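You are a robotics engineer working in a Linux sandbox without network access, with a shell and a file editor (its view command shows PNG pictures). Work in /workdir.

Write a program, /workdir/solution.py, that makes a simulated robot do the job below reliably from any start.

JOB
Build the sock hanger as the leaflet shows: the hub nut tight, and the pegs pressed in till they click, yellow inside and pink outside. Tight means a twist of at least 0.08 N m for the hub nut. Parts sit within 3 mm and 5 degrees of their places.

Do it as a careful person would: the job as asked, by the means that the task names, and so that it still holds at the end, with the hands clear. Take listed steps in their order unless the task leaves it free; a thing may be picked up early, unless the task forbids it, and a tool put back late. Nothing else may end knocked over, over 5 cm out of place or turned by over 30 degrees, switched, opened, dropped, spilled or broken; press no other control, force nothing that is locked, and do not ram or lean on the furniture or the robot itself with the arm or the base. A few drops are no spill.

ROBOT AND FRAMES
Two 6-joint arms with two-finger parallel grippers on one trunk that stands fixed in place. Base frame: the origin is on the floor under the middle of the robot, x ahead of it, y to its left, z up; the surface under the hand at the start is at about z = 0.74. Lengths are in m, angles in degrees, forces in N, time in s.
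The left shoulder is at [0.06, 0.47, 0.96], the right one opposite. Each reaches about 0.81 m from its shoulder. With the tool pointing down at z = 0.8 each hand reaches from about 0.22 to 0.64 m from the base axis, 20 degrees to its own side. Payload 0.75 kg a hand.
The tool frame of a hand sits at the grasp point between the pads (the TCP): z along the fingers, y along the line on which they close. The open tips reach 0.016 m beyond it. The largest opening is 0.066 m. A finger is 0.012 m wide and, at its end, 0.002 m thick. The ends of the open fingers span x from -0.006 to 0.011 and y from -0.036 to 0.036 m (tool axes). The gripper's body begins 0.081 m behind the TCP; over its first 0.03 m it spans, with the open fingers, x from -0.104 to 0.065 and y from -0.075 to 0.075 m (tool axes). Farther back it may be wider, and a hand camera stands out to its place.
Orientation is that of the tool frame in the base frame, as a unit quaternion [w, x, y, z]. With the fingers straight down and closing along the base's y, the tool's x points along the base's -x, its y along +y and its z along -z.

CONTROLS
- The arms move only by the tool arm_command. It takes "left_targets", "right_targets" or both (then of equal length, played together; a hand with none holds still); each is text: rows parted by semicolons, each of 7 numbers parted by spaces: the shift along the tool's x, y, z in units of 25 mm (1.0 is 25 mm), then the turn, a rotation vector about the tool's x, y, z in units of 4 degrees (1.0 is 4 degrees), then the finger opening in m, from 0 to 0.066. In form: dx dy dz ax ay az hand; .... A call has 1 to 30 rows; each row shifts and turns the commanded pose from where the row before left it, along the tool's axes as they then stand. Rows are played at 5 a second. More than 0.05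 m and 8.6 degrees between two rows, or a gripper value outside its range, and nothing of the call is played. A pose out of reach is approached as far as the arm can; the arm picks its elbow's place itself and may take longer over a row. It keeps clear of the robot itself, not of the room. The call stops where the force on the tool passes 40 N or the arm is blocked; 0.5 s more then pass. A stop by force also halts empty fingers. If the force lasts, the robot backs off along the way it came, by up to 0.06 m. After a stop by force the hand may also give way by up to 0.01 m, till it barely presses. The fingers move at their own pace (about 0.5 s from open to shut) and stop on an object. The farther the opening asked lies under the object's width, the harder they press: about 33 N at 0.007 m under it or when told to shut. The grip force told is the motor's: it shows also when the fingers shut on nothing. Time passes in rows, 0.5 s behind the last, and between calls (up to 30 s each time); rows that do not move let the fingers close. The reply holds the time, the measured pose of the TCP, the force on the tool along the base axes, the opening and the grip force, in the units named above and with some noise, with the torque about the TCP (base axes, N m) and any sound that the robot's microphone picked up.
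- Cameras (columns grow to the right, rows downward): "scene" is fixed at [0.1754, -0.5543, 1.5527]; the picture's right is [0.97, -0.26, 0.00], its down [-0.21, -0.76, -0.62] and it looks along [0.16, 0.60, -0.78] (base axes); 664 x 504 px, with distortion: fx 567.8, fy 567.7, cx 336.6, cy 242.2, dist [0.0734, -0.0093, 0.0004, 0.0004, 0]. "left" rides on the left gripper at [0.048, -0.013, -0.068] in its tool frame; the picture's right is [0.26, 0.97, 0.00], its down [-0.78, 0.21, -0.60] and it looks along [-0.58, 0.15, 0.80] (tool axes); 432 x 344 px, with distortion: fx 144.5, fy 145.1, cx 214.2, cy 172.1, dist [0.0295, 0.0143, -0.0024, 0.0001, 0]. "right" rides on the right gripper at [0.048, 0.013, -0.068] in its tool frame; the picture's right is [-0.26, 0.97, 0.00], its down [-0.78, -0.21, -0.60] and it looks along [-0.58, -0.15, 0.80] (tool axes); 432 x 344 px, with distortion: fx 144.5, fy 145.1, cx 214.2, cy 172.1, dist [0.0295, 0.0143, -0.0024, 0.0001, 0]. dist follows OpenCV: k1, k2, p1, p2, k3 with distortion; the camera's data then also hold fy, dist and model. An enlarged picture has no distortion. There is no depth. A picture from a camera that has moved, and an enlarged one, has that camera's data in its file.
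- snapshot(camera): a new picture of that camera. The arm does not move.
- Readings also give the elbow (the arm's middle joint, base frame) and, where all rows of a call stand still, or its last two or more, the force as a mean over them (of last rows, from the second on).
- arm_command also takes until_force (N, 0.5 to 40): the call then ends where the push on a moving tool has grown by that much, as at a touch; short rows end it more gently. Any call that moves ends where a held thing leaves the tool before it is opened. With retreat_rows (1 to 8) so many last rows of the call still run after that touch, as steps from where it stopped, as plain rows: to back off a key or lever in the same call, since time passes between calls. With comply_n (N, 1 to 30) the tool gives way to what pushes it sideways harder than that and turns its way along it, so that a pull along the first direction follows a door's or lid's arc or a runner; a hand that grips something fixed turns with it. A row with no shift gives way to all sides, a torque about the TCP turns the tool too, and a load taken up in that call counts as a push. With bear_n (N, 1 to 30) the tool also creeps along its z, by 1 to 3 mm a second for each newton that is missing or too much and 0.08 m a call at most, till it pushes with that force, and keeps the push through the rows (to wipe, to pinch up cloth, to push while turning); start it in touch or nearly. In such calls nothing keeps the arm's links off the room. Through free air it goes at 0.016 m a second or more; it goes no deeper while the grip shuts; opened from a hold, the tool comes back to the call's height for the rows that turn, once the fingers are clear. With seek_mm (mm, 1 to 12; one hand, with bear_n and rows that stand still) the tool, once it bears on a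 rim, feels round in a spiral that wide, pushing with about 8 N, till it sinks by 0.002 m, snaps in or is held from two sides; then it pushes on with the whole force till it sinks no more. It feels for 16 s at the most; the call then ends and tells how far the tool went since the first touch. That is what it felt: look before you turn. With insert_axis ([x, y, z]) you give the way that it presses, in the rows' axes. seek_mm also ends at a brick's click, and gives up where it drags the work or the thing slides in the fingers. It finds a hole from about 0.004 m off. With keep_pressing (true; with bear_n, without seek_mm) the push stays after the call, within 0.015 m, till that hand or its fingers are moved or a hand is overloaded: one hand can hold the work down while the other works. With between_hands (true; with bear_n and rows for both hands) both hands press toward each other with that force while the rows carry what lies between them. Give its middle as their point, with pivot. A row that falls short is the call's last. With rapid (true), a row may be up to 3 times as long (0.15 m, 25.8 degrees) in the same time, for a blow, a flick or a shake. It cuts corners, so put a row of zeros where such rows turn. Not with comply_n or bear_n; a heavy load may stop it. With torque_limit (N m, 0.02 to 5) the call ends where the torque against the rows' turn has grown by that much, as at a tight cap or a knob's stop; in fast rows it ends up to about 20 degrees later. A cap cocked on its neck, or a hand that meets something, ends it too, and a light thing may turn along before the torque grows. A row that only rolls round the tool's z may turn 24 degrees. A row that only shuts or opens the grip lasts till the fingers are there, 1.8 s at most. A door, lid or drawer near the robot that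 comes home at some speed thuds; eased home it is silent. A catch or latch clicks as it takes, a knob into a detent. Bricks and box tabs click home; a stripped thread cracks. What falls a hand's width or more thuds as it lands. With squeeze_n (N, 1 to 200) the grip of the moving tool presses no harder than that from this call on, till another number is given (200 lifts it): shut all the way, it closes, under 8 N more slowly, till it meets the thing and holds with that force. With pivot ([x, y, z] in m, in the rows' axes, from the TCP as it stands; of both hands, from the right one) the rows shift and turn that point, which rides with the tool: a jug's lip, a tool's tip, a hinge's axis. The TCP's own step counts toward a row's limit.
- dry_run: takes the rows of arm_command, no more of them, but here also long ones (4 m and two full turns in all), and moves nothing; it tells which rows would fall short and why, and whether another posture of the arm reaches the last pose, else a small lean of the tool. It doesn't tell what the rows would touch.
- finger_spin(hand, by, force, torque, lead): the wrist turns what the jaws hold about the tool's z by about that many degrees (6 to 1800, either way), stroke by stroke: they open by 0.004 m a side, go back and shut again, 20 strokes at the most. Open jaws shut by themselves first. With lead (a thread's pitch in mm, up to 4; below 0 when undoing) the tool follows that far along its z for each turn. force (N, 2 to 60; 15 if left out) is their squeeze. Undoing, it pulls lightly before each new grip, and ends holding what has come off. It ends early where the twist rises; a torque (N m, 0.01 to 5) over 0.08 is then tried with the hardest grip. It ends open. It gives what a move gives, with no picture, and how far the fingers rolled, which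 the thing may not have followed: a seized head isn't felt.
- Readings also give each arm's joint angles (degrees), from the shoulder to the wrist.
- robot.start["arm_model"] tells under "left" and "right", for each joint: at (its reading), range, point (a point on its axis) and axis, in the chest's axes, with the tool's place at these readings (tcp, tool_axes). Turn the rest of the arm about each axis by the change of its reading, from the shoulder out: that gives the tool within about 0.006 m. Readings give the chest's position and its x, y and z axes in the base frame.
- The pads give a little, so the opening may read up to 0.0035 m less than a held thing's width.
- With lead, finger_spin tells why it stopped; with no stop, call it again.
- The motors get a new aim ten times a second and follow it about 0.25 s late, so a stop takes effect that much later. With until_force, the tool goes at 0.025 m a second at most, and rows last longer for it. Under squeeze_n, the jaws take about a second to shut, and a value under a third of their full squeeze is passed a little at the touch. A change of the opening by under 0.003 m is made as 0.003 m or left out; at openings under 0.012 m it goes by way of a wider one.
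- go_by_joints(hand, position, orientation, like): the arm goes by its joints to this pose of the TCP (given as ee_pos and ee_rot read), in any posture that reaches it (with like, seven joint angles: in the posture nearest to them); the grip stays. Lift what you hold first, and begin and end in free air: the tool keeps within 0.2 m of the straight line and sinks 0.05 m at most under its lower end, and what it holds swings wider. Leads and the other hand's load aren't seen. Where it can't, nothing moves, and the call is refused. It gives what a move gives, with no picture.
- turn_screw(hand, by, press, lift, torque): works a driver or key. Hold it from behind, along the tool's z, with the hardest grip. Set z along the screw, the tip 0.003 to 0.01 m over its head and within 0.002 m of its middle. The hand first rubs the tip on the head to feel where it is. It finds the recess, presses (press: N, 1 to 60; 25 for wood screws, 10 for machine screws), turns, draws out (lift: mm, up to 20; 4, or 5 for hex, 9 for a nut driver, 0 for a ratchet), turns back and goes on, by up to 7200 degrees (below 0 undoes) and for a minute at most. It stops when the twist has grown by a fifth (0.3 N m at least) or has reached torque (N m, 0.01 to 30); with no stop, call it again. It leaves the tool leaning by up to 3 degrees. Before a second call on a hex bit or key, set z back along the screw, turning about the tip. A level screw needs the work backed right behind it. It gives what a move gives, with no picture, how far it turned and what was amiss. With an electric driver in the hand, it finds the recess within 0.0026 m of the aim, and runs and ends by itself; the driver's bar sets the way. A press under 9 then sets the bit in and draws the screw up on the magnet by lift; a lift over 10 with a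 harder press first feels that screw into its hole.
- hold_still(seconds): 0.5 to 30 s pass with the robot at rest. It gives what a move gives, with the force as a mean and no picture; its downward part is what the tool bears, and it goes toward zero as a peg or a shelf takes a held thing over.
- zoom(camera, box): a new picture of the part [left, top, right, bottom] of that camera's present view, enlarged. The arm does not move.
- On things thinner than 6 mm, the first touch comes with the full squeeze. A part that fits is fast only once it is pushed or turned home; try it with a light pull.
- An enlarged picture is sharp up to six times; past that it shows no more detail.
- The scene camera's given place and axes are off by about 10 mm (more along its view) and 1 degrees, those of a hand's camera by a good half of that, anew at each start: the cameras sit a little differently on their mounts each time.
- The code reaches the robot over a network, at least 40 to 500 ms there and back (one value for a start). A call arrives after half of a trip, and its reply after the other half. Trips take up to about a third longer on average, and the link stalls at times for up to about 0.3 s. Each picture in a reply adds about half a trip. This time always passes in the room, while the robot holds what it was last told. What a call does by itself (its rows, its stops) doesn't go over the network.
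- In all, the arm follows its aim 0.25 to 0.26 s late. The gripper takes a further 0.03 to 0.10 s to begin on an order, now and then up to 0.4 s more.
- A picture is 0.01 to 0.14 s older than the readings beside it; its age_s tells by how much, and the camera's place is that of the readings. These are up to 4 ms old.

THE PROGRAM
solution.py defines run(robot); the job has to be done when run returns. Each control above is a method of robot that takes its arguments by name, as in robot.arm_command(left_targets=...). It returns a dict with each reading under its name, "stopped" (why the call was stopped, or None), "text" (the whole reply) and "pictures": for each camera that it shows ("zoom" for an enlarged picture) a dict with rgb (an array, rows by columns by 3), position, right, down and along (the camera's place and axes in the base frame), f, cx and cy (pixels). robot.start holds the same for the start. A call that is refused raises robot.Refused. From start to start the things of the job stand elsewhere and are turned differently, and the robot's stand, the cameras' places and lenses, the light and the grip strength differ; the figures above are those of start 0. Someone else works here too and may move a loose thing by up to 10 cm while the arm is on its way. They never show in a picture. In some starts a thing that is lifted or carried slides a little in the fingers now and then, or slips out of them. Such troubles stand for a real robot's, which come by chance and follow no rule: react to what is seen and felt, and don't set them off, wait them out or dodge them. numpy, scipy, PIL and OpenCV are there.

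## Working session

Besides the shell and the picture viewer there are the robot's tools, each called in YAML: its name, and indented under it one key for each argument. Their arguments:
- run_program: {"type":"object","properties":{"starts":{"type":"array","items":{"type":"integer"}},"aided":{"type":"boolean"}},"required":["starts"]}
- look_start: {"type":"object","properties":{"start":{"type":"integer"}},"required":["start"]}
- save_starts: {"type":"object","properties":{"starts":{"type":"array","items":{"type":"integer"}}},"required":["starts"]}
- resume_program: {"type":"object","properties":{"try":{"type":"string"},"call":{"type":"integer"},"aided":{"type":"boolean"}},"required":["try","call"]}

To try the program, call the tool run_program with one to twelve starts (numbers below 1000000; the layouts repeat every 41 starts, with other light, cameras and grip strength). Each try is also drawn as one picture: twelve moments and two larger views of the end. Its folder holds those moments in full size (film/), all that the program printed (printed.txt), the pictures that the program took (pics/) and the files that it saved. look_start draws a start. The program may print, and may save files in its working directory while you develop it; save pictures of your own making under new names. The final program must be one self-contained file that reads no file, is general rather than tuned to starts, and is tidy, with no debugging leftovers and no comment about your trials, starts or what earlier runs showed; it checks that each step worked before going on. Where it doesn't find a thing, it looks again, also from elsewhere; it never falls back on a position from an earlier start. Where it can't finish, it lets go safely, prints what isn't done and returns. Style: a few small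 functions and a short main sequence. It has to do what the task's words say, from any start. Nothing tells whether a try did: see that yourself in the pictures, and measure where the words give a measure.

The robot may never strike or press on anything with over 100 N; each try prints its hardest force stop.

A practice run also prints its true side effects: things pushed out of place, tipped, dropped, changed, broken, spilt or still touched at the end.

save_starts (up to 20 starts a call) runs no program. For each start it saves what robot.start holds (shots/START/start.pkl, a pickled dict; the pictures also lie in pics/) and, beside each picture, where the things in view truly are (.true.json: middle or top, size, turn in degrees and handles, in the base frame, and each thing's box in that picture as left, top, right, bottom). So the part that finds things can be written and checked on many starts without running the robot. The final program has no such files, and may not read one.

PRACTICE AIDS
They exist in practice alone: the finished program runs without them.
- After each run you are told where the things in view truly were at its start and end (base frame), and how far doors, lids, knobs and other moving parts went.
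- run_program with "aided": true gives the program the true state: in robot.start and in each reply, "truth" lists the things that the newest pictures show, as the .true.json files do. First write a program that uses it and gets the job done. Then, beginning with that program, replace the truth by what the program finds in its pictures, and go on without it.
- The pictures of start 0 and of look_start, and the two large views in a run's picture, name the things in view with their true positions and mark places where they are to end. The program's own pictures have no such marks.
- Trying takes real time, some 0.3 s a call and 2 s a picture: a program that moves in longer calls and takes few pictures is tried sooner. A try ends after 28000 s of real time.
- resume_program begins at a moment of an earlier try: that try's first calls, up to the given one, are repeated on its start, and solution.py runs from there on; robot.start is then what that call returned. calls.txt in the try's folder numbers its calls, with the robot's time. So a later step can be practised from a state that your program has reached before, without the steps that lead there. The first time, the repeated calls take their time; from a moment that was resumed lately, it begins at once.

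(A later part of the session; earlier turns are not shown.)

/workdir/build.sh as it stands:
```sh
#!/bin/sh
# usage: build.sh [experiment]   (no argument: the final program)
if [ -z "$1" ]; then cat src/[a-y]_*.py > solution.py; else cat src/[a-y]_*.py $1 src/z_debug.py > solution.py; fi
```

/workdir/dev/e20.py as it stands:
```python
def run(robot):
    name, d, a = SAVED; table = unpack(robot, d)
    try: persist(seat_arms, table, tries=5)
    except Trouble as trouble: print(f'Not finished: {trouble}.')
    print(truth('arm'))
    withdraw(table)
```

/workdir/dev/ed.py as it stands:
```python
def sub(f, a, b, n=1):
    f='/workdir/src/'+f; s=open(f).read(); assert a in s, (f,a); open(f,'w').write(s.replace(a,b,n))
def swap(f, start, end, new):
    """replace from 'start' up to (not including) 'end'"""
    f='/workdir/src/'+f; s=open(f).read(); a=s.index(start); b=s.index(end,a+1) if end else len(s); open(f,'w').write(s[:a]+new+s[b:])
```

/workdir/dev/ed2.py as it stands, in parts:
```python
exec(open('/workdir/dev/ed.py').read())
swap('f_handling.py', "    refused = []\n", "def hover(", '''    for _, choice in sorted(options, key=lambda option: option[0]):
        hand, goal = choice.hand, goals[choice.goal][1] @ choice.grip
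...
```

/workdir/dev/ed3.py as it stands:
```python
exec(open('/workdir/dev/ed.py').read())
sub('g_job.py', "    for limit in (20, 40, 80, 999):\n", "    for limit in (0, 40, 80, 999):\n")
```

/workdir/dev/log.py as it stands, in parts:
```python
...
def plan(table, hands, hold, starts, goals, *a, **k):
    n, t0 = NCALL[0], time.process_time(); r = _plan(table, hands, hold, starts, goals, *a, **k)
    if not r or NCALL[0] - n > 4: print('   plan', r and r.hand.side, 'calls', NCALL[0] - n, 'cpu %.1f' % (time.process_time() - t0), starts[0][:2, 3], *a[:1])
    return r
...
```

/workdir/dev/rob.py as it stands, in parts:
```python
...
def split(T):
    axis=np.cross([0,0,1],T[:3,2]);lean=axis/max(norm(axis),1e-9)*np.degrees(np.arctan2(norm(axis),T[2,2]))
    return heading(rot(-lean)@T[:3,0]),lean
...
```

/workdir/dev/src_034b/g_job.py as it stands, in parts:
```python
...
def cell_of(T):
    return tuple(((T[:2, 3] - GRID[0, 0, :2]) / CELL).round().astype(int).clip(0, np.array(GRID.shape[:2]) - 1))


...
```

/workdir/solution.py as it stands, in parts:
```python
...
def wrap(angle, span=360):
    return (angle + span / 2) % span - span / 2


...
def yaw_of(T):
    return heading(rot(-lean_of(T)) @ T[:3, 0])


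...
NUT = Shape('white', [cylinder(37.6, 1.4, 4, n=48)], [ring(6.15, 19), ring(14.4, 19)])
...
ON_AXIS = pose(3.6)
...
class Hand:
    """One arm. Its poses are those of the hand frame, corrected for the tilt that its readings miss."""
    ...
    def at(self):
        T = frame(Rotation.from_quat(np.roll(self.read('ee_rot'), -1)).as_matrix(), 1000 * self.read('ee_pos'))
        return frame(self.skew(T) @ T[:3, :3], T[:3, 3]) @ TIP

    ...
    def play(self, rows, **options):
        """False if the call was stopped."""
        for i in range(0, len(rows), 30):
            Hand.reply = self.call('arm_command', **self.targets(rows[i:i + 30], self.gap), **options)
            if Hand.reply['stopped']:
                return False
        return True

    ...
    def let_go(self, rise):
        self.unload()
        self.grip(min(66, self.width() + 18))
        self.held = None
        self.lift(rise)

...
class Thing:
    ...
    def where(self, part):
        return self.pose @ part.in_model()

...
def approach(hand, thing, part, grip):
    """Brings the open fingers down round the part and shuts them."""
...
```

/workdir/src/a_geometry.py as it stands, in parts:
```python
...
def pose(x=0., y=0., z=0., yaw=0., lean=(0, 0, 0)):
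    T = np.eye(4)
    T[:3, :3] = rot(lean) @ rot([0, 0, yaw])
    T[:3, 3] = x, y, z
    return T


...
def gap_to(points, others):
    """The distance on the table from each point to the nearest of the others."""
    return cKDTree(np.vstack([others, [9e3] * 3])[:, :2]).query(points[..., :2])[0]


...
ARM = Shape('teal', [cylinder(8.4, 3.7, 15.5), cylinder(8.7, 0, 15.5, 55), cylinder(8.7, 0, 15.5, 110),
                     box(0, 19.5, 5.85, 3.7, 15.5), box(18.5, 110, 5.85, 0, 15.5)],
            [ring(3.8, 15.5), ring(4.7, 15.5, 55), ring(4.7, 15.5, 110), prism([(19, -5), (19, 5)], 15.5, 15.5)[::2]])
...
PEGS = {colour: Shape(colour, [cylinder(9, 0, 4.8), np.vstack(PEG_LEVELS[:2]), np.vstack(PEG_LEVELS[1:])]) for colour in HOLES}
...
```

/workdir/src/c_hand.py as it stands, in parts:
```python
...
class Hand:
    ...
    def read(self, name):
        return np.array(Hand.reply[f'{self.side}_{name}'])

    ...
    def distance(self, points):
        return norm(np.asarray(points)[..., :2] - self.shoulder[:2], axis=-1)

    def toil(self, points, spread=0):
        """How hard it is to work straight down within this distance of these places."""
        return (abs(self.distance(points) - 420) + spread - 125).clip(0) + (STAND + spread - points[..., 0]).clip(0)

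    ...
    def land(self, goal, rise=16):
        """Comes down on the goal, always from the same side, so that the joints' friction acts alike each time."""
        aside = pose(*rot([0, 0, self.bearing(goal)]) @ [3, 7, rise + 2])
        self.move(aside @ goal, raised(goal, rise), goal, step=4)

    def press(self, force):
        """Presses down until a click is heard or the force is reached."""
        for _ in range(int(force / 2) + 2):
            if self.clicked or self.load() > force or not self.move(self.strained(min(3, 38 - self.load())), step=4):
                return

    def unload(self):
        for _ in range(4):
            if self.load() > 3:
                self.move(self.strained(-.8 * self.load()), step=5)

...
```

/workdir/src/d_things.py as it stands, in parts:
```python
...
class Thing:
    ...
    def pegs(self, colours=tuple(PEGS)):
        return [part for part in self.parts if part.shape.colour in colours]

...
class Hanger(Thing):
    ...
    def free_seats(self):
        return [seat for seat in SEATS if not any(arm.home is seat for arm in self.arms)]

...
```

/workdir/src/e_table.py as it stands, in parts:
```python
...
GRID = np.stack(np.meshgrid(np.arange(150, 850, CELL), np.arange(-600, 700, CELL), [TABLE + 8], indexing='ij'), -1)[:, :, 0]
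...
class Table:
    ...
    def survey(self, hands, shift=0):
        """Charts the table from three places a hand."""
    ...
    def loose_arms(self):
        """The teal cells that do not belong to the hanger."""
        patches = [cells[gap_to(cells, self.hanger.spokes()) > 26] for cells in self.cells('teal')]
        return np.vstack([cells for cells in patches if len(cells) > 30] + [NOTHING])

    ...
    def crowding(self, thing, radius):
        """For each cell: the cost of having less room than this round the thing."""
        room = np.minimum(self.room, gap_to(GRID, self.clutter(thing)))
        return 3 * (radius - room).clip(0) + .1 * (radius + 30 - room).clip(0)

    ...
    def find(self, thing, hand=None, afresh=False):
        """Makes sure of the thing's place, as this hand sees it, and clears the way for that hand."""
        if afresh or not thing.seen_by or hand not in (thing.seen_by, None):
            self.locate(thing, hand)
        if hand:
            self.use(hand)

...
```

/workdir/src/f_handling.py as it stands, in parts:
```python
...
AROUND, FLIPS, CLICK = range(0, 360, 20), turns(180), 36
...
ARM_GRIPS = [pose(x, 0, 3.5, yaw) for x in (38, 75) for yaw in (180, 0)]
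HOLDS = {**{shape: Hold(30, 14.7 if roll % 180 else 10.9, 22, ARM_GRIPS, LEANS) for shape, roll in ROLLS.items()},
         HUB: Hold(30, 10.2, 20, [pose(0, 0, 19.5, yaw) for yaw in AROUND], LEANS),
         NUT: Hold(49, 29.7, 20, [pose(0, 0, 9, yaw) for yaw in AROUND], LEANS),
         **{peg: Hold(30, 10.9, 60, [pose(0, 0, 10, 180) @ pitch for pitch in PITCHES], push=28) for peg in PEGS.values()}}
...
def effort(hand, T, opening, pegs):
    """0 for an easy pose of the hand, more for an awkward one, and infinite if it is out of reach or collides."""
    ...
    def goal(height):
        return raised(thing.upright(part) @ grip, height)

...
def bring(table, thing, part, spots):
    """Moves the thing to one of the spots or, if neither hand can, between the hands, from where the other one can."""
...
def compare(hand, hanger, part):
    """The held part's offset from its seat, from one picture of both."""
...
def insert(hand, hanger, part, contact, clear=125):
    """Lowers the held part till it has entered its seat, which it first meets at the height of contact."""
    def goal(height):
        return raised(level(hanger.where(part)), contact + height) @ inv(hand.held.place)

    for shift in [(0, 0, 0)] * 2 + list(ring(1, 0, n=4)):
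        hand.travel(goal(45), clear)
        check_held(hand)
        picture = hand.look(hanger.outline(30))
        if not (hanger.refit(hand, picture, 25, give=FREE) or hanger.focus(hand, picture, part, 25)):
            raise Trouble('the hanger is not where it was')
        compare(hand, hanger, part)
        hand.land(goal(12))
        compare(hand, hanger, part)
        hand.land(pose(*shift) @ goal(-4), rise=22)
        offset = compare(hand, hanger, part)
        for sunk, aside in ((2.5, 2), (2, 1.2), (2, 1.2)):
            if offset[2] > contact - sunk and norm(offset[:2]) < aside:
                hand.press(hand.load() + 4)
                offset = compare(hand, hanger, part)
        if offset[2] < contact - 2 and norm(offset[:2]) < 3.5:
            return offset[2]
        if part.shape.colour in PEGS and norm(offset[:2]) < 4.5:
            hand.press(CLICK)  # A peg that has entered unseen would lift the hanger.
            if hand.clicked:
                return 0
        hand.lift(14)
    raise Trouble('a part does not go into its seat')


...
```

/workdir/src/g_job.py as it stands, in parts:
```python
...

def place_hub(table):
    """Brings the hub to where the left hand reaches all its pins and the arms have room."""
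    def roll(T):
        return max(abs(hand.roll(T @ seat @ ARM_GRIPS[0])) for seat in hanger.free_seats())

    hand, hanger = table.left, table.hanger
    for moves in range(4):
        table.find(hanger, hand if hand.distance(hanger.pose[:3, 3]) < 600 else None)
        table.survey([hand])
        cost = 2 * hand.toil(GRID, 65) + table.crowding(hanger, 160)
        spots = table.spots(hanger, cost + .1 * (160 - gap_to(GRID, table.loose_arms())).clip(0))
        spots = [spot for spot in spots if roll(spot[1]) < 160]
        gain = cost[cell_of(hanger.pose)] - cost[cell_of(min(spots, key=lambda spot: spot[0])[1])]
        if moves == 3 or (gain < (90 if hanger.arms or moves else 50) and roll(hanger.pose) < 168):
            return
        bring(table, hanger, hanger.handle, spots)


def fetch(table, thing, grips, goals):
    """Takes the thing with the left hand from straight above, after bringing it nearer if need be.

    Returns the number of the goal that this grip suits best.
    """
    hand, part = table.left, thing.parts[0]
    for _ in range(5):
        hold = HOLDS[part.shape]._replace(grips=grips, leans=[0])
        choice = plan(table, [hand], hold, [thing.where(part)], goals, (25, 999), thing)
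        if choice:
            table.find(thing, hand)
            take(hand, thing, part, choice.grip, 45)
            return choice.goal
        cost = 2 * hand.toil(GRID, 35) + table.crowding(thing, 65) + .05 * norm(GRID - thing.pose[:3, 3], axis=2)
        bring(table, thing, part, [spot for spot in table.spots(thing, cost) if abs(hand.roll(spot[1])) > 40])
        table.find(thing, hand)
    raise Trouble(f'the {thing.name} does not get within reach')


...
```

View /workdir/dev/a.png

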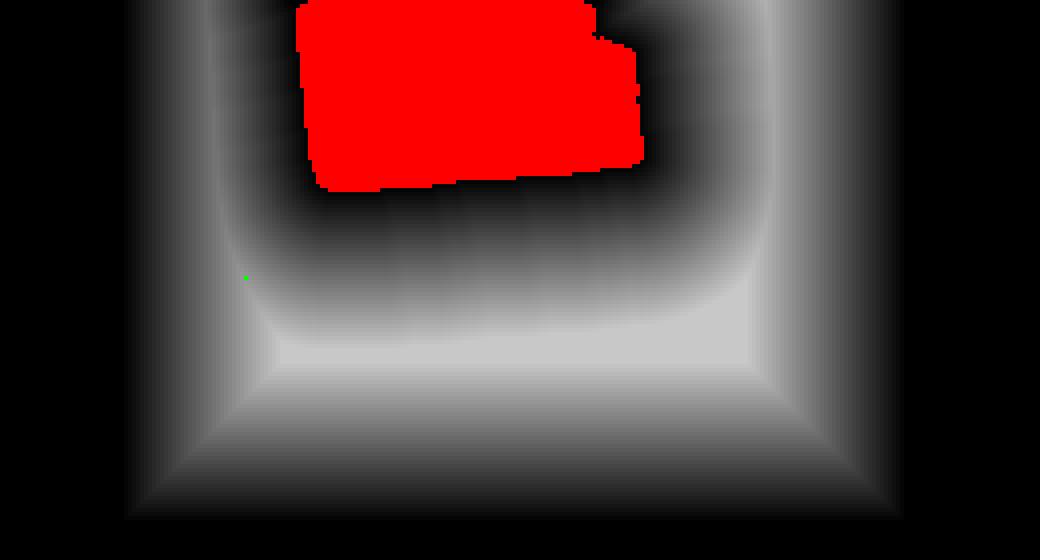

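```bash
cd /workdir; ls runs | awk -F_start '{a[$1]=a[$1]" "$2} END{for(k in a) print k, a[k]}' | sort | tail -14; grep -n "trying again" runs/046_*/log.txt | grep -v start4/ ; cat dev/ed.py
```

```text
033  16
034  0 1 13 26 30 34
035  0 10 13 19 24 26 27 30 33 34 38 6
036  0
037  0
038  0
039  10
040  19
041  0 10 18 19 24 26 27 29 30 33 34 6
042  29
043  29
044  11 17 18 2 21 25 27 29 32 37 5 9
045  1000 1001 1002 1003 17 24 29 30 33 34 37 38
046  12 14 15 17 20 22 25 29 3 4 7 8
runs/046_start12/log.txt:15:the arm is not where it was; trying again
runs/046_start14/log.txt:34:the arm is not where it was; trying again
runs/046_start20/log.txt:79:the arm is not where it was; trying again
runs/046_start22/log.txt:71:the arm is not where it was; trying again
runs/046_start25/log.txt:16:the arm is not where it was; trying again
runs/046_start29/log.txt:90:a part slipped out of the fingers; trying again
runs/046_start29/log.txt:104:an arm was not lying on its feet; trying again
runs/046_start29/log.txt:119:an arm was not lying on its feet; trying again
runs/046_start29/log.txt:134:an arm was not lying on its feet; trying again
runs/046_start3/log.txt:59:the arm is not where it was; trying again
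runs/046_start7/log.txt:219:the hanger is not where it was; trying again
def sub(f, a, b, n=1):
    f='/workdir/src/'+f; s=open(f).read(); assert a in s, (f,a); open(f,'w').write(s.replace(a,b,n))
def swap(f, start, end, new):
    """replace from 'start' up to (not including) 'end'"""
    f='/workdir/src/'+f; s=open(f).read(); a=s.index(start); b=s.index(end,a+1) if end else len(s); open(f,'w').write(s[:a]+new+s[b:])
```

```bash
cd /workdir; sed -n 205,235p runs/046_start7/log.txt | cut -c1-200; echo; sed -n 80,145p runs/046_start29/log.txt | cut -c1-200
```

```text
  compare f380 t1709 [ 3.1  4.2 66.6] q0.70 0.87 F1 [-0.7  0.2 -1.7]
  compare f382 t1714 [-2.8 -0.7 21.3] q0.80 0.93 F2 [-0.4 -0.2 -1.2]
  compare f384 t1719 [-0.3 -0.6  8.2] q0.82 0.93 F4 [-1.3  1.9 -0.3]
  compare f386 t1722 [-0.4 -0.7  6. ] q0.84 0.90 F8 [-1.4  2.  -0.4]
   >> 1727.0 ['heard: snap']
 inspect hub f389 t1749 [348.8  14.4] True q0.89 right [348.9  11.5 741.3] -39 [10.2 10.3  6.6 11.8  7.2 11.1]
  leave f389 t1749 q0.89 part 0.93 pink True [ 0.   0.   0.  -0.   0.2  0.4]
== set_peg call 1228 t1749
  hover f391 t1766 right peg board q0.90 lean 14 stretch 514 off [ 0.6  0.3 -0.5]
  take f391 t1772 right peg board [ 522.3 -189.2  758.9] q0.90 gap 10.8 lean 14 [0.  0.6 1.1]
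  compare f395 t1785 [-10.   -2.2  65.8] q0.68 0.94 F2 [ 0.3 -0.5  0.1]
  compare f397 t1790 [ 0.8 -1.9 22.8] q0.93 0.90 F2 [-0.5  0.5 -0. ]
  compare f400 t1794 [-1.   0.   8.4] q0.88 0.65 F4 [-0.5  0.4 -0. ]
  compare f403 t1798 [-4.9  0.2 12.3] q0.89 0.53 F10 [-0.5  0.4  0. ]
the hanger is not where it was; trying again
== set_peg call 1272 t1814
   >> 1818.8 ['heard: thud']
 inspect hub f408 t1826 [342.4   8.6] True q0.86 right [330.1   5.3 741.4] -35 [10.2  8.7  8.3  8.3 13.2  4.5]
  compare f413 t1837 [-4.3  1.4 63.4] q0.63 0.92 F1 [ 0.  -1.1 -0. ]
  compare f415 t1842 [-1.2 -1.9 20.6] q0.83 0.87 F2 [ 0.8 -2.7 -0.4]
  compare f418 t1847 [-1.   0.3  8.7] q0.84 0.68 F3 [-0.4 -0.9  0.6]
  compare f422 t1850 [-0.8 -0.3  6.5] q0.85 0.54 F7 [-0.5 -0.9  0.7]
   >> 1854.2 ['heard: snap']
 inspect hub f425 t1878 [329.7   4.1] True q0.89 right [326.5   0.3 740.8] -32 [-1.7  7.4  7.   0.1  9.6 -3.7]
  leave f425 t1878 q0.89 part 0.92 pink True [-0.  -0.  -0.  -0.1 -0.1  0.3]
== set_peg call 1312 t1878
 inspect peg board f427 t1885 [ 449.4 -233.3] True q0.85 right [ 452.2 -235.6  740. ] -23 
   plan None calls 0 cpu 0.1 [ 379.  -279.2] (20, 20)
   plan None calls 0 cpu 0.1 [ 379.  -279.2] (999, 0)
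 inspect hub f430 t1911 [326.5   0.3] True q0.85 left [324.5   6.7 740. ] -35 [-1.2  7.9  7.1  0.7  9.2 -3.2]
  hover f432 t1926 left hub q0.76 lean 0 stretch 544 off [ 0.2 -0.2  0.3]

  compare f177 t766 [ 0.  -0.3  1.3] q0.84 0.76 F7 [-1.2  5.1  2.2]
 inspect hub f180 t784 [436.3 247.4] True q0.82 left [438.7 244.1 740.9] -161 [-0.4  1.4  0.4 -0.4 -0.9]
  leave f180 t784 q0.82 part 0.84 teal False [ 0.   0.   0.   0.   0.  -0.9]
== seat_arm call 503 t784
 inspect arm f190 t801 [494.9 -17.8] True q0.94 left [519.6  -8.8 740.1] 14 (0, array([0., 0.]), 0)
   plan None calls 0 cpu 0.0 [466.2 -22. ] (25, 999)
 inspect arm f200 t815 [519.6  -8.8] True q0.89 right [511.4  -7.4 743.3] 13 (0, array([0., 0.]), 0)
  hover f202 t829 right arm q0.89 lean 24 stretch 548 off [-0.1 -0.2  0.5]
  take f202 t836 right arm [457.4 -19.9 744.4] q0.89 gap 12.0 lean 24 [ 0.3 -0.8  0.3]
   >> 837.8 ['stopped in row 1 (right hand): the held thing left the tool; the commanded pose is now the measured one']
a part slipped out of the fingers; trying again
== seat_arm call 540 t840
 inspect hub f205 t854 [438.7 244.1] True q0.82 left [438.9 244.5 741.1] -161 [-0.4  1.5  0.4 -0.4 -0.8]
 inspect arm f215 t872 [483.   41.8] True q0.85 left [499.5  55.  740.3] 32 (180, array([0., 0.]), 0)
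   plan None calls 0 cpu 0.0 [452.7  26.2] (25, 999)
  hover f217 t887 left arm q0.89 lean 16 stretch 556 off [ 1.  -0.1 -0.2]
  take f217 t895 left arm [451.4  25.1 739.3] q0.89 gap 11.0 lean 16 [1.4 0.3 0.7]
  set_down f217 t904 [ 0.9 -0.4  2.1 -0.1 -0.3  0.1] F14
  put f217 t912 [312.5  92.6 740.3] -60 height 48
 inspect arm f227 t918 [340.  45.] True q0.81 left [340.5  40.1 743. ] -60 (180, array([0., 0.]), 0)
  hover f229 t934 left arm q0.84 lean 0 stretch 549 off [ 0.4  0.1 -0.7]
  take f229 t943 left arm [311.   87.  742.8] q0.84 gap 10.7 lean 0 [0.4 0.1 0.4]
  set_down f229 t951 [ 0.5 -4.5  0.1 -0.7 -0.1  0.4] F7
  roll_over f229 t962 []
an arm was not lying on its feet; trying again
== seat_arm call 614 t962
 inspect hub f232 t971 [438.9 244.5] True q0.82 left [438.4 243.8 741.2] -161 [-0.5  1.4  0.4 -0.4 -1. ]
 inspect arm f242 t989 [346.9 -72. ] True q0.87 left [375.5 -57.  740.9] 11 (180, array([0., 0.]), 0)
   plan None calls 0 cpu 0.0 [321.5 -67.6] (25, 999)
 inspect arm f252 t1004 [375.5 -57. ] True q0.98 right [368.  -54.9 740.3] 10 (180, array([0., 0.]), 0)
  hover f254 t1018 right arm q0.93 lean 0 stretch 503 off [-0.5  1.2 -0.8]
  take f254 t1024 right arm [313.8 -64.2 740.6] q0.93 gap 11.0 lean 0 [-0.1  1.7  0.8]
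  set_down f254 t1031 [ 2.2 -0.2 -0.9  0.1 -0.4  0.4] F6
  put f254 t1038 [297.5 -12.6 740.9] 60 height 48
 inspect arm f264 t1050 [325.  35.] True q0.88 left [331.4  33.1 741.6] 62 (180, array([0., 0.]), 0)
  hover f266 t1065 left arm q0.76 lean 0 stretch 520 off [-0.2 -0.6  0.5]
  take f266 t1074 left arm [305.3 -16.2 741. ] q0.76 gap 10.7 lean 0 [0.5 0.7 0. ]
  set_down f266 t1083 [-1.7  0.9 -2.9 -0.5  0.3  0.4] F7
  roll_over f266 t1093 [('hanger arm', array([413., 321., 748.]), 107.0, 0), ('hanger arm', array([518., 223., 748.]), -13.0, 0), ('hanger arm', array([355., -52., 749.]), 85.0, 90), ('hanger arm', ar
an arm was not lying on its feet; trying again
== seat_arm call 693 t1093
 inspect hub f269 t1103 [438.4 243.8] True q0.83 left [438.6 243.8 741.3] -161 [-0.4  1.5  0.4 -0.4 -0.9]
 inspect arm f281 t1121 [362.5 -23.7] True q0.89 left [359.4 -46.7 742.9] 87 (90, array([0., 0.]), 0)
   plan None calls 0 cpu 0.0 [ 356.6 -101.6] (25, 999)
 inspect arm f291 t1135 [359.4 -46.7] True q0.89 right [352.1 -44.  740.3] 86 (90, array([0., 0.]), 0)
  hover f293 t1149 right arm q0.80 lean 0 stretch 502 off [-0.2  0.7 -0.3]
  take f293 t1158 right arm [348.1 -99.4 740.1] q0.80 gap 14.7 lean 0 [-0.   0.9  0.5]
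  set_down f293 t1163 [ 6.5 -0.   3.7  0.1 -1.4 -0.2] F3
  put f293 t1170 [287.5 -17.6 742.9] 60 height 48
 inspect arm f303 t1182 [315.  30.] True q0.95 left [325.5  29.5 742.7] 61 (90, array([0., 0.]), 0)
  hover f305 t1198 left arm q0.78 lean 0 stretch 517 off [-0.1 -0.6  0.7]
  take f305 t1207 left arm [300.7 -16.2 744. ] q0.78 gap 14.7 lean 0 [ 0.2  0.5 -0.2]
  set_down f305 t1216 [-2.5  2.  -2.6 -0.2  0.5  0.4] F5
  roll_over f305 t1227 [('hanger arm', array([413., 321., 748.]), 107.0, 0), ('hanger arm', array([518., 223., 748.]), -13.0, 0), ('hanger arm', array([358., -53., 748.]), 78.0, 0), ('hanger arm', arr
an arm was not lying on its feet; trying again
== seat_arm call 774 t1227
 inspect hub f308 t1236 [438.6 243.8] True q0.82 left [438.5 243.8 741.3] -161 [-0.4  1.6  0.5 -0.4 -0.8]
 inspect arm f318 t1255 [368.7 -27.9] True q0.93 left [361.9 -48.4 742.6] 80 (0, array([0., 0.]), 0)
   plan None calls 0 cpu 0.0 [ 352.5 -102.6] (25, 999)
 inspect arm f328 t1269 [361.9 -48.4] True q0.92 right [355.2 -45.8 740.1] 79 (0, array([0., 0.]), 0)
  hover f330 t1283 right arm q0.93 lean 0 stretch 501 off [ 0.1 -0.3 -0.8]
  take f330 t1292 right arm [ 344.3 -100.   740. ] q0.93 gap 10.7 lean 0 [ 1.5 -0.7  2. ]
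  set_down f330 t1299 [ 3.4  1.  -2.8  0.1 -0.6  0.1] F10
  put f330 t1307 [297.5 -12.6 742.6] 60 height 48
 inspect arm f340 t1319 [325.  35.] True q0.92 left [333.3  35.7 742.5] 61 (0, array([0., 0.]), 0)
  hover f342 t1336 left arm q0.72 lean 0 stretch 531 off [-1.8 -3.3 -2. ]
```

```bash
cd /workdir; cat dev/w.py; python dev/w.py 046_start7:394-409
```

```text
import cv2,numpy as np,sys
o=[]
for a in sys.argv[1:]:
    if ':' in a: run,a=a.split(':')
    for k in range(int(a.split('-')[0]),int(a.split('-')[-1])+1):
        im=cv2.imread(f'runs/{run}/f{k//20:02d}.jpg');k%=20;o.append(im[344*(k//4):344*(k//4+1),432*(k%4):432*(k%4+1)])
n=min(4,len(o));o+=[o[0]*0]*(-len(o)%n)
cv2.imwrite('dev/a.png',np.vstack([np.hstack(o[i:i+n]) for i in range(0,len(o),n)]))
```

View /workdir/dev/a.png

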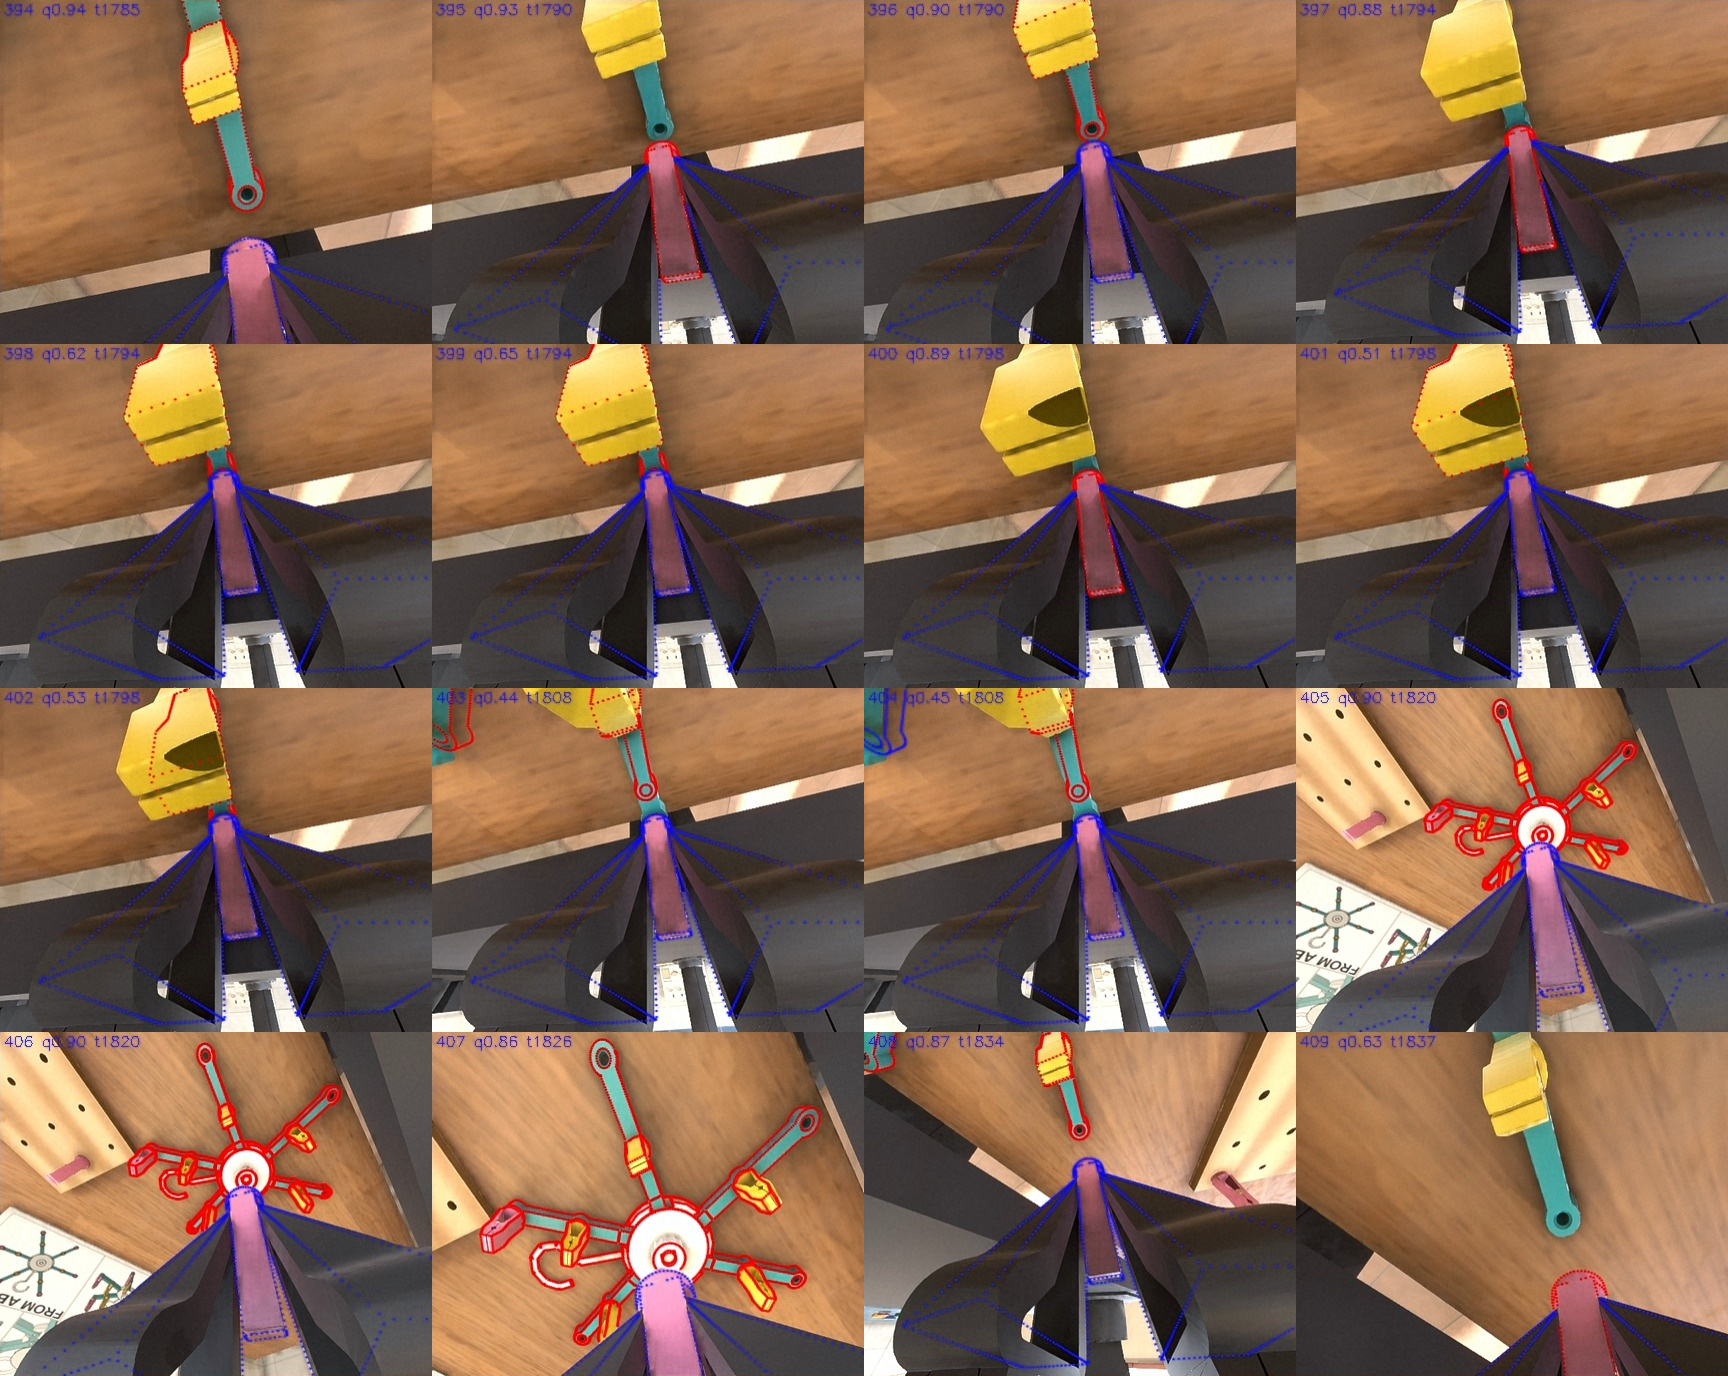

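```bash
cd /workdir; cat > dev/t2.py <<'E'
import glob,re,numpy as np
from collections import Counter
C=Counter(); first=[]
for f in sorted(glob.glob('runs/04[146]_*/log.txt')):
    s=open(f).read()
    for blk in s.split('== ')[1:]:
        if not blk.startswith('set_peg'): continue
        cs=[(np.array(m.group(2).split(),float),m.group(3),m.group(1),m.group(4)) for m in re.finditer(r'compare (f\d+) t\d+ \[([^\]]*)\] q\S+ (\S+) (F\S+)',blk)]
        n=sum(c[0][2]>45 for c in cs); C[n]+=1
        low=[c for c in cs if c[0][2]<16]
        if low: first.append((*low[0][0],n))
        if n!=1 and cs: print(f[5:-8],[(c[2],*c[0].tolist(),c[1],c[3]) for c in low], 'snap' in blk)
print(C); F=np.array(first); print(np.percentile(np.hypot(F[:,0],F[:,1]),[50,90,99]),np.percentile(F[:,2],[1,10,50,90,99]))
E
python dev/t2.py | cut -c1-330; grep -c thud runs/04[46]_*/log.txt | grep -v ":0"
```

```text
041_start0 [('f279', -1.6, 1.5, 8.9, '0.83', 'F6'), ('f287', -0.9, 0.1, 8.3, '0.85', 'F3'), ('f289', -0.9, 0.0, 5.1, '0.86', 'F10')] True
041_start18 [('f439', 0.1, 2.5, 9.2, '0.89', 'F7'), ('f448', 0.1, -0.3, 7.3, '0.88', 'F3'), ('f451', -0.4, -0.4, 5.6, '0.88', 'F8')] True
041_start26 [('f295', -0.2, 1.8, 9.6, '0.85', 'F8'), ('f297', -0.2, 1.7, 9.6, '0.83', 'F12'), ('f304', -0.5, -0.0, 8.4, '0.82', 'F6'), ('f306', -0.7, 0.4, 5.7, '0.80', 'F12')] True
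041_start27 [('f218', -1.5, 2.8, 8.5, '0.61', 'F2')] False
041_start27 [] False
041_start27 [('f293', 6.8, -0.6, 0.9, '0.80', 'F3'), ('f303', 5.2, 0.3, 2.9, '0.80', 'F2'), ('f313', -13.1, 1.0, 13.3, '0.79', 'F3'), ('f323', -2.0, -0.2, 6.6, '0.81', 'F2')] False
041_start6 [('f291', -2.0, 0.4, 9.2, '0.81', 'F8'), ('f298', -0.1, -0.0, 8.6, '0.76', 'F5'), ('f300', -0.1, -0.1, 5.9, '0.74', 'F10')] True
044_start18 [('f264', -1.6, 1.4, 9.6, '0.82', 'F5'), ('f273', -0.2, -0.2, 8.4, '0.82', 'F3'), ('f275', 0.2, -0.4, 4.9, '0.79', 'F9')] True
044_start2 [('f314', -1.6, -2.0, 9.2, '0.83', 'F8'), ('f321', -2.2, -1.2, 8.3, '0.86', 'F6'), ('f328', -0.8, 0.0, 8.0, '0.85', 'F3'), ('f330', -0.8, 0.1, 6.4, '0.86', 'F7')] True
044_start21 [('f367', 1.8, -0.0, 9.6, '0.77', 'F7'), ('f369', 2.0, -0.2, 9.3, '0.76', 'F12'), ('f377', 2.5, 0.9, 14.3, '0.75', 'F2'), ('f384', -0.1, -0.2, 9.0, '0.74', 'F3'), ('f386', -0.2, -0.0, 6.2, '0.73', 'F9')] True
044_start25 [('f549', -1.5, 1.6, 8.9, '0.73', 'F1'), ('f559', -1.1, 2.3, 4.5, '0.70', 'F2'), ('f562', -1.9, 2.1, 7.9, '0.61', 'F36')] True
044_start25 [('f615', -1.8, -1.1, 8.7, '0.77', 'F1'), ('f624', -0.7, -0.2, 9.1, '0.67', 'F3'), ('f627', -2.0, -0.2, 10.8, '0.73', 'F10')] False
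044_start25 [('f670', -1.9, 1.1, 8.0, '0.70', 'F6'), ('f680', -2.2, -1.1, 8.9, '0.71', 'F2'), ('f689', -2.0, 1.8, 9.1, '0.73', 'F7'), ('f699', -0.9, -0.2, 6.4, '0.71', 'F2')] True
044_start27 [('f497', 0.3, -3.3, 8.6, '0.87', 'F7'), ('f504', -0.2, -0.1, 8.1, '0.84', 'F4'), ('f506', -0.4, -0.9, 4.3, '0.87', 'F12')] True
044_start29 [('f302', -0.4, -0.6, 15.4, '0.84', 'F22'), ('f305', -0.5, -0.6, 15.4, '0.81', 'F28'), ('f308', 0.4, -1.1, 12.6, '0.84', 'F36'), ('f318', -1.8, 1.4, 9.9, '0.80', 'F5'), ('f328', -3.4, 2.1, 14.1, '0.81', 'F12')] False
Counter({np.int64(1): 381, 0: 32, np.int64(2): 9, np.int64(4): 3, np.int64(3): 3})
[0.63245553 1.43178211 3.19430323] [ 5.335  6.9    7.9    8.93  10.713]
runs/044_start29/log.txt:1
runs/046_start7/log.txt:1
```

```bash
cd /workdir; cp -r src dev/src_046; cat > dev/t3.py <<'E'
exec(open('/workdir/dev/ed.py').read())
sub('f_handling.py','''        hand.land(pose(*shift) @ goal(-4), rise=22)
        offset = compare(hand, hanger, part)
''','''        hand.land(pose(*shift) @ goal(-4), rise=22)
        if part.shape.colour in PEGS:
            hand.press(CLICK)
            if hand.clicked:
                return 0
            hand.unload()
        offset = compare(hand, hanger, part)
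''')
sub('f_handling.py','''        if part.shape.colour in PEGS and norm(offset[:2]) < 4.5:
            hand.press(CLICK)  # A peg that has entered unseen would lift the hanger.
            if hand.clicked:
                return 0
''','')
sub('f_handling.py','''    """Lowers the held part till it has entered its seat, which it first meets at the height of contact."""''',
'''    """Lowers the held part till it has entered its seat, which it first meets at the height of contact.

    Returns how far it is still above its place. A peg is pressed home at once: half in, it would lift the hanger.
    """''')
swap('g_job.py','def place_hub','def fetch(','''def place_hub(table):
    """Brings the hub to where the left hand reaches its free pins and the arms have room."""
    def grips(T):
        return [T @ seat @ ARM_GRIPS[0] for seat in hanger.free_seats()]

    def roll(T):
        return max(abs(hand.roll(grip)) for grip in grips(T))

    def efforts(T):
        return np.array([min(60, effort(hand, grip, HOLDS[ARM].opening, table.pegs())) for grip in grips(T)])

    hand, hanger = table.left, table.hanger
    for moves in range(4):
        table.find(hanger, hand if hand.distance(hanger.pose[:3, 3]) < 600 else None)
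        table.survey([hand])
        cost = 2 * hand.toil(GRID, 65) + table.crowding(hanger, 160)
        spots = table.spots(hanger, cost + .1 * (160 - gap_to(GRID, table.loose_arms())).clip(0))
        spots = [(total + efforts(spot).sum(), spot) for total, spot in spots if roll(spot) < 160]
        gain = cost[cell_of(hanger.pose)] - cost[cell_of(min(spots, key=lambda spot: spot[0])[1])]
        workable = roll(hanger.pose) < 168 and efforts(hanger.pose).min() < 60
        if moves == 3 or (workable and gain < (90 if hanger.arms or moves else 50)):
            return
        bring(table, hanger, hanger.handle, spots)


''')
E
python dev/t3.py; python dev/res.py 046_start4 405 dev/e20.py
```

```text
046_start4 seat_arm 405
```

resume_program:
  try: "046_start4"
  call: 405
  aided: true

```text
start 4: the program ran to its end; ended at 775 s after 132 calls; force stops 0; side effects: none; picture: runs/047_start4/film.png
truly, at the start (base frame, m): hanger hub middle [0.341, -0.03, 0.755], turned -156.0 degrees; hanger arm middle [0.407, 0.246, 0.748], turned -26.0 degrees; hanger arm middle [0.31, 0.243, 0.748], turned -99.0 degrees; hanger arm middle [0.328, 0.15, 0.748], turned -3.0 degrees; hanger arm middle [0.5, 0.081, 0.748], turned 140.0 degrees; hanger arm middle [0.397, 0.405, 0.748], turned -61.0 degrees; hanger arm middle [0.612, 0.429, 0.748], turned 86.0 degrees; yellow hanger peg middle [0.415, -0.219, 0.783], turned 26.0 degrees; pink hanger peg middle [0.456, -0.301, 0.783], turned 26.0 degrees; yellow hanger peg middle [0.325, -0.263, 0.783], turned 26.0 degrees; pink hanger peg middle [0.366, -0.346, 0.783], turned 26.0 degrees; yellow hanger peg middle [0.346, -0.304, 0.783], turned 26.0 degrees; pink hanger peg middle [0.35, -0.2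, 0.783], turned 26.0 degrees; yellow hanger peg middle [0.391, -0.282, 0.783], turned 26.0 degrees; pink hanger peg middle [0.411, -0.323, 0.783], turned 26.0 degrees; yellow hanger peg middle [0.305, -0.222, 0.783], turned 26.0 degrees
truly, at the end (base frame, m): hanger hub middle [0.404, 0.237, 0.755], turned -159.0 degrees; hanger arm middle [0.4, 0.364, 0.748], turned 81.0 degrees; hanger arm middle [0.309, 0.253, 0.748], turned -160.0 degrees; hanger arm middle [0.323, 0.335, 0.748], turned 141.0 degrees; hanger arm middle [0.452, 0.229, 0.748], turned -39.0 degrees; hanger arm middle [0.374, 0.2, 0.748], turned -99.0 degrees; hanger arm middle [0.463, 0.315, 0.748], turned 25.0 degrees; yellow hanger peg middle [0.415, -0.219, 0.783], turned 26.0 degrees; pink hanger peg middle [0.456, -0.301, 0.783], turned 26.0 degrees; yellow hanger peg middle [0.325, -0.263, 0.783], turned 26.0 degrees; pink hanger peg middle [0.366, -0.346, 0.783], turned 26.0 degrees; yellow hanger peg middle [0.346, -0.304, 0.783], turned 26.0 degrees; pink hanger peg middle [0.35, -0.2, 0.783], turned 26.0 degrees; yellow hanger peg middle [0.391, -0.282, 0.783], turned 26.0 degrees; pink hanger peg middle [0.411, -0.323, 0.783], turned 26.0 degrees; yellow hanger peg middle [0.305, -0.222, 0.783], turned 26.0 degrees
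[('hanger arm', array([400., 364., 748.]), 81.0, 0), ('hanger arm', array([309., 253., 748.]), -160.0, 0), ('hanger arm', array([323., 335., 748.]), 141.0, 0), ('hanger arm', array([452., 229., 748.]), -39.0, 0), ('hanger arm', array([374., 200., 748.]), -99.0, 0), ('hanger arm', array([463., 315., 748.]), 25.0, 0)]
cpu 20 frames 44 pictures 27
```

```bash
cd /workdir; cat > dev/probe.py <<'E'

_wd = withdraw
def withdraw(table):
    _wd(table)
    hand, hanger = table.left, table.hanger
    nut = hanger.handle
    if len(hanger.pegs()) < 12: return
    try:
        table.find(hanger, hand, afresh=True)
        pickle.dump(Hand.reply.get('truth'), open('truth0.pkl', 'wb'))
        choice = plan(table, [hand], HOLDS[NUT]._replace(grips=[g @ ON_AXIS for g in HOLDS[NUT].grips], leans=[0]), [hanger.where(nut)], [(0, hanger.where(nut))], moved=hanger)
        if not choice: return
        approach(hand, hanger, nut, choice.grip)
        hand.press(20)
        way = 1 if int(hand.f * 1000) % 3 == 0 else -1
        y0, h0, out = yaw_of(hand.at()), yaw_of(hanger.pose), []
        for k in range(24):
            hand.play([np.r_[np.zeros(5), way * 1.], np.r_[np.zeros(5), way * 1.], np.zeros(6), np.zeros(6)])
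            out.append('%.0f:%.0f' % (wrap(yaw_of(hand.at()) - y0), 100 * hand.read('ft_torque')[2]))
        hand.let_go(30); table.find(hanger, hand, afresh=True)
        print('PROBE', 'tighten' if way > 0 else 'undo', ' '.join(out), 'hanger turned %.0f' % wrap(yaw_of(hanger.pose) - h0))
    except Trouble as e: print('PROBE failed', e)
    _wd(table)
E
cat dev/log.py dev/probe.py > dev/tmp.py; ./build.sh dev/tmp.py; python -c "import ast;ast.parse(open('solution.py').read())"; cat dev/chk.py; grep -h "screw" runs/046_start8/log.txt
```

```text
import sys,glob,pickle,numpy as np,re
np.set_printoptions(precision=1,suppress=True,linewidth=200)
def R(a): a=np.radians(a); return np.array([[np.cos(a),-np.sin(a)],[np.sin(a),np.cos(a)]])
for d in sorted(glob.glob(f'/workdir/runs/{sys.argv[1]}*')):
    try: T=pickle.load(open(d+'/truth.pkl','rb'))
    except Exception: print(d,'no truth'); continue
    g=lambda k:[t for t in T if k in t['name']]
    if not g('hub'): print(d,'no hub'); continue
    hub=g('hub')[0]; arms=g('hanger arm'); c=np.mean([np.array(a['centre'][:2])*1000-R(a['yaw'])@[83,0] for a in arms],0)
    sw=np.array([(a['yaw']-hub['yaw']+30)%60-30 for a in arms])
    print(d.split('/')[-1],len(arms),'swing',sw,'nut',[round(n['centre'][2]*1000,1) for n in g('nut')],'pegs',len(g('peg')))
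    for col in ('yellow','pink'):
        P=g(col); e=[]
        for p in P:
            v=np.array(p['centre'][:2])*1000-c; k=round((np.degrees(np.arctan2(v[1],v[0]))-hub['yaw'])/60); a=hub['yaw']+60*k
            e.append((np.linalg.norm(v-R(a)@[83 if col=='yellow' else 138,0]),(p['yaw']-a+90)%180-90,p['centre'][2]*1000,p['tilt']))
        if e: e=np.array(e); print('   ',col,'off',e[:,0],'yaw',e[:,1],'z',e[:,2].max(),'tilt',e[:,3].max())
  screw f197 t864 True 150 roll -149 z 773.3 11.0
  screw f202 t912 True 300 roll -150 z 770.4 10.0
  screw f207 t960 True 300 roll -150 z 771.5 10.0
  screw f212 t1009 True 300 roll -150 z 769.4 8.0
  screw f217 t1057 True 300 roll -150 z 769.2 5.0
  screw f222 t1105 True 300 roll -150 z 765.0 10.0
  screw f227 t1154 True 300 roll -150 z 763.7 6.0
  screw f232 t1202 True 300 roll -150 z 760.9 24.0
```

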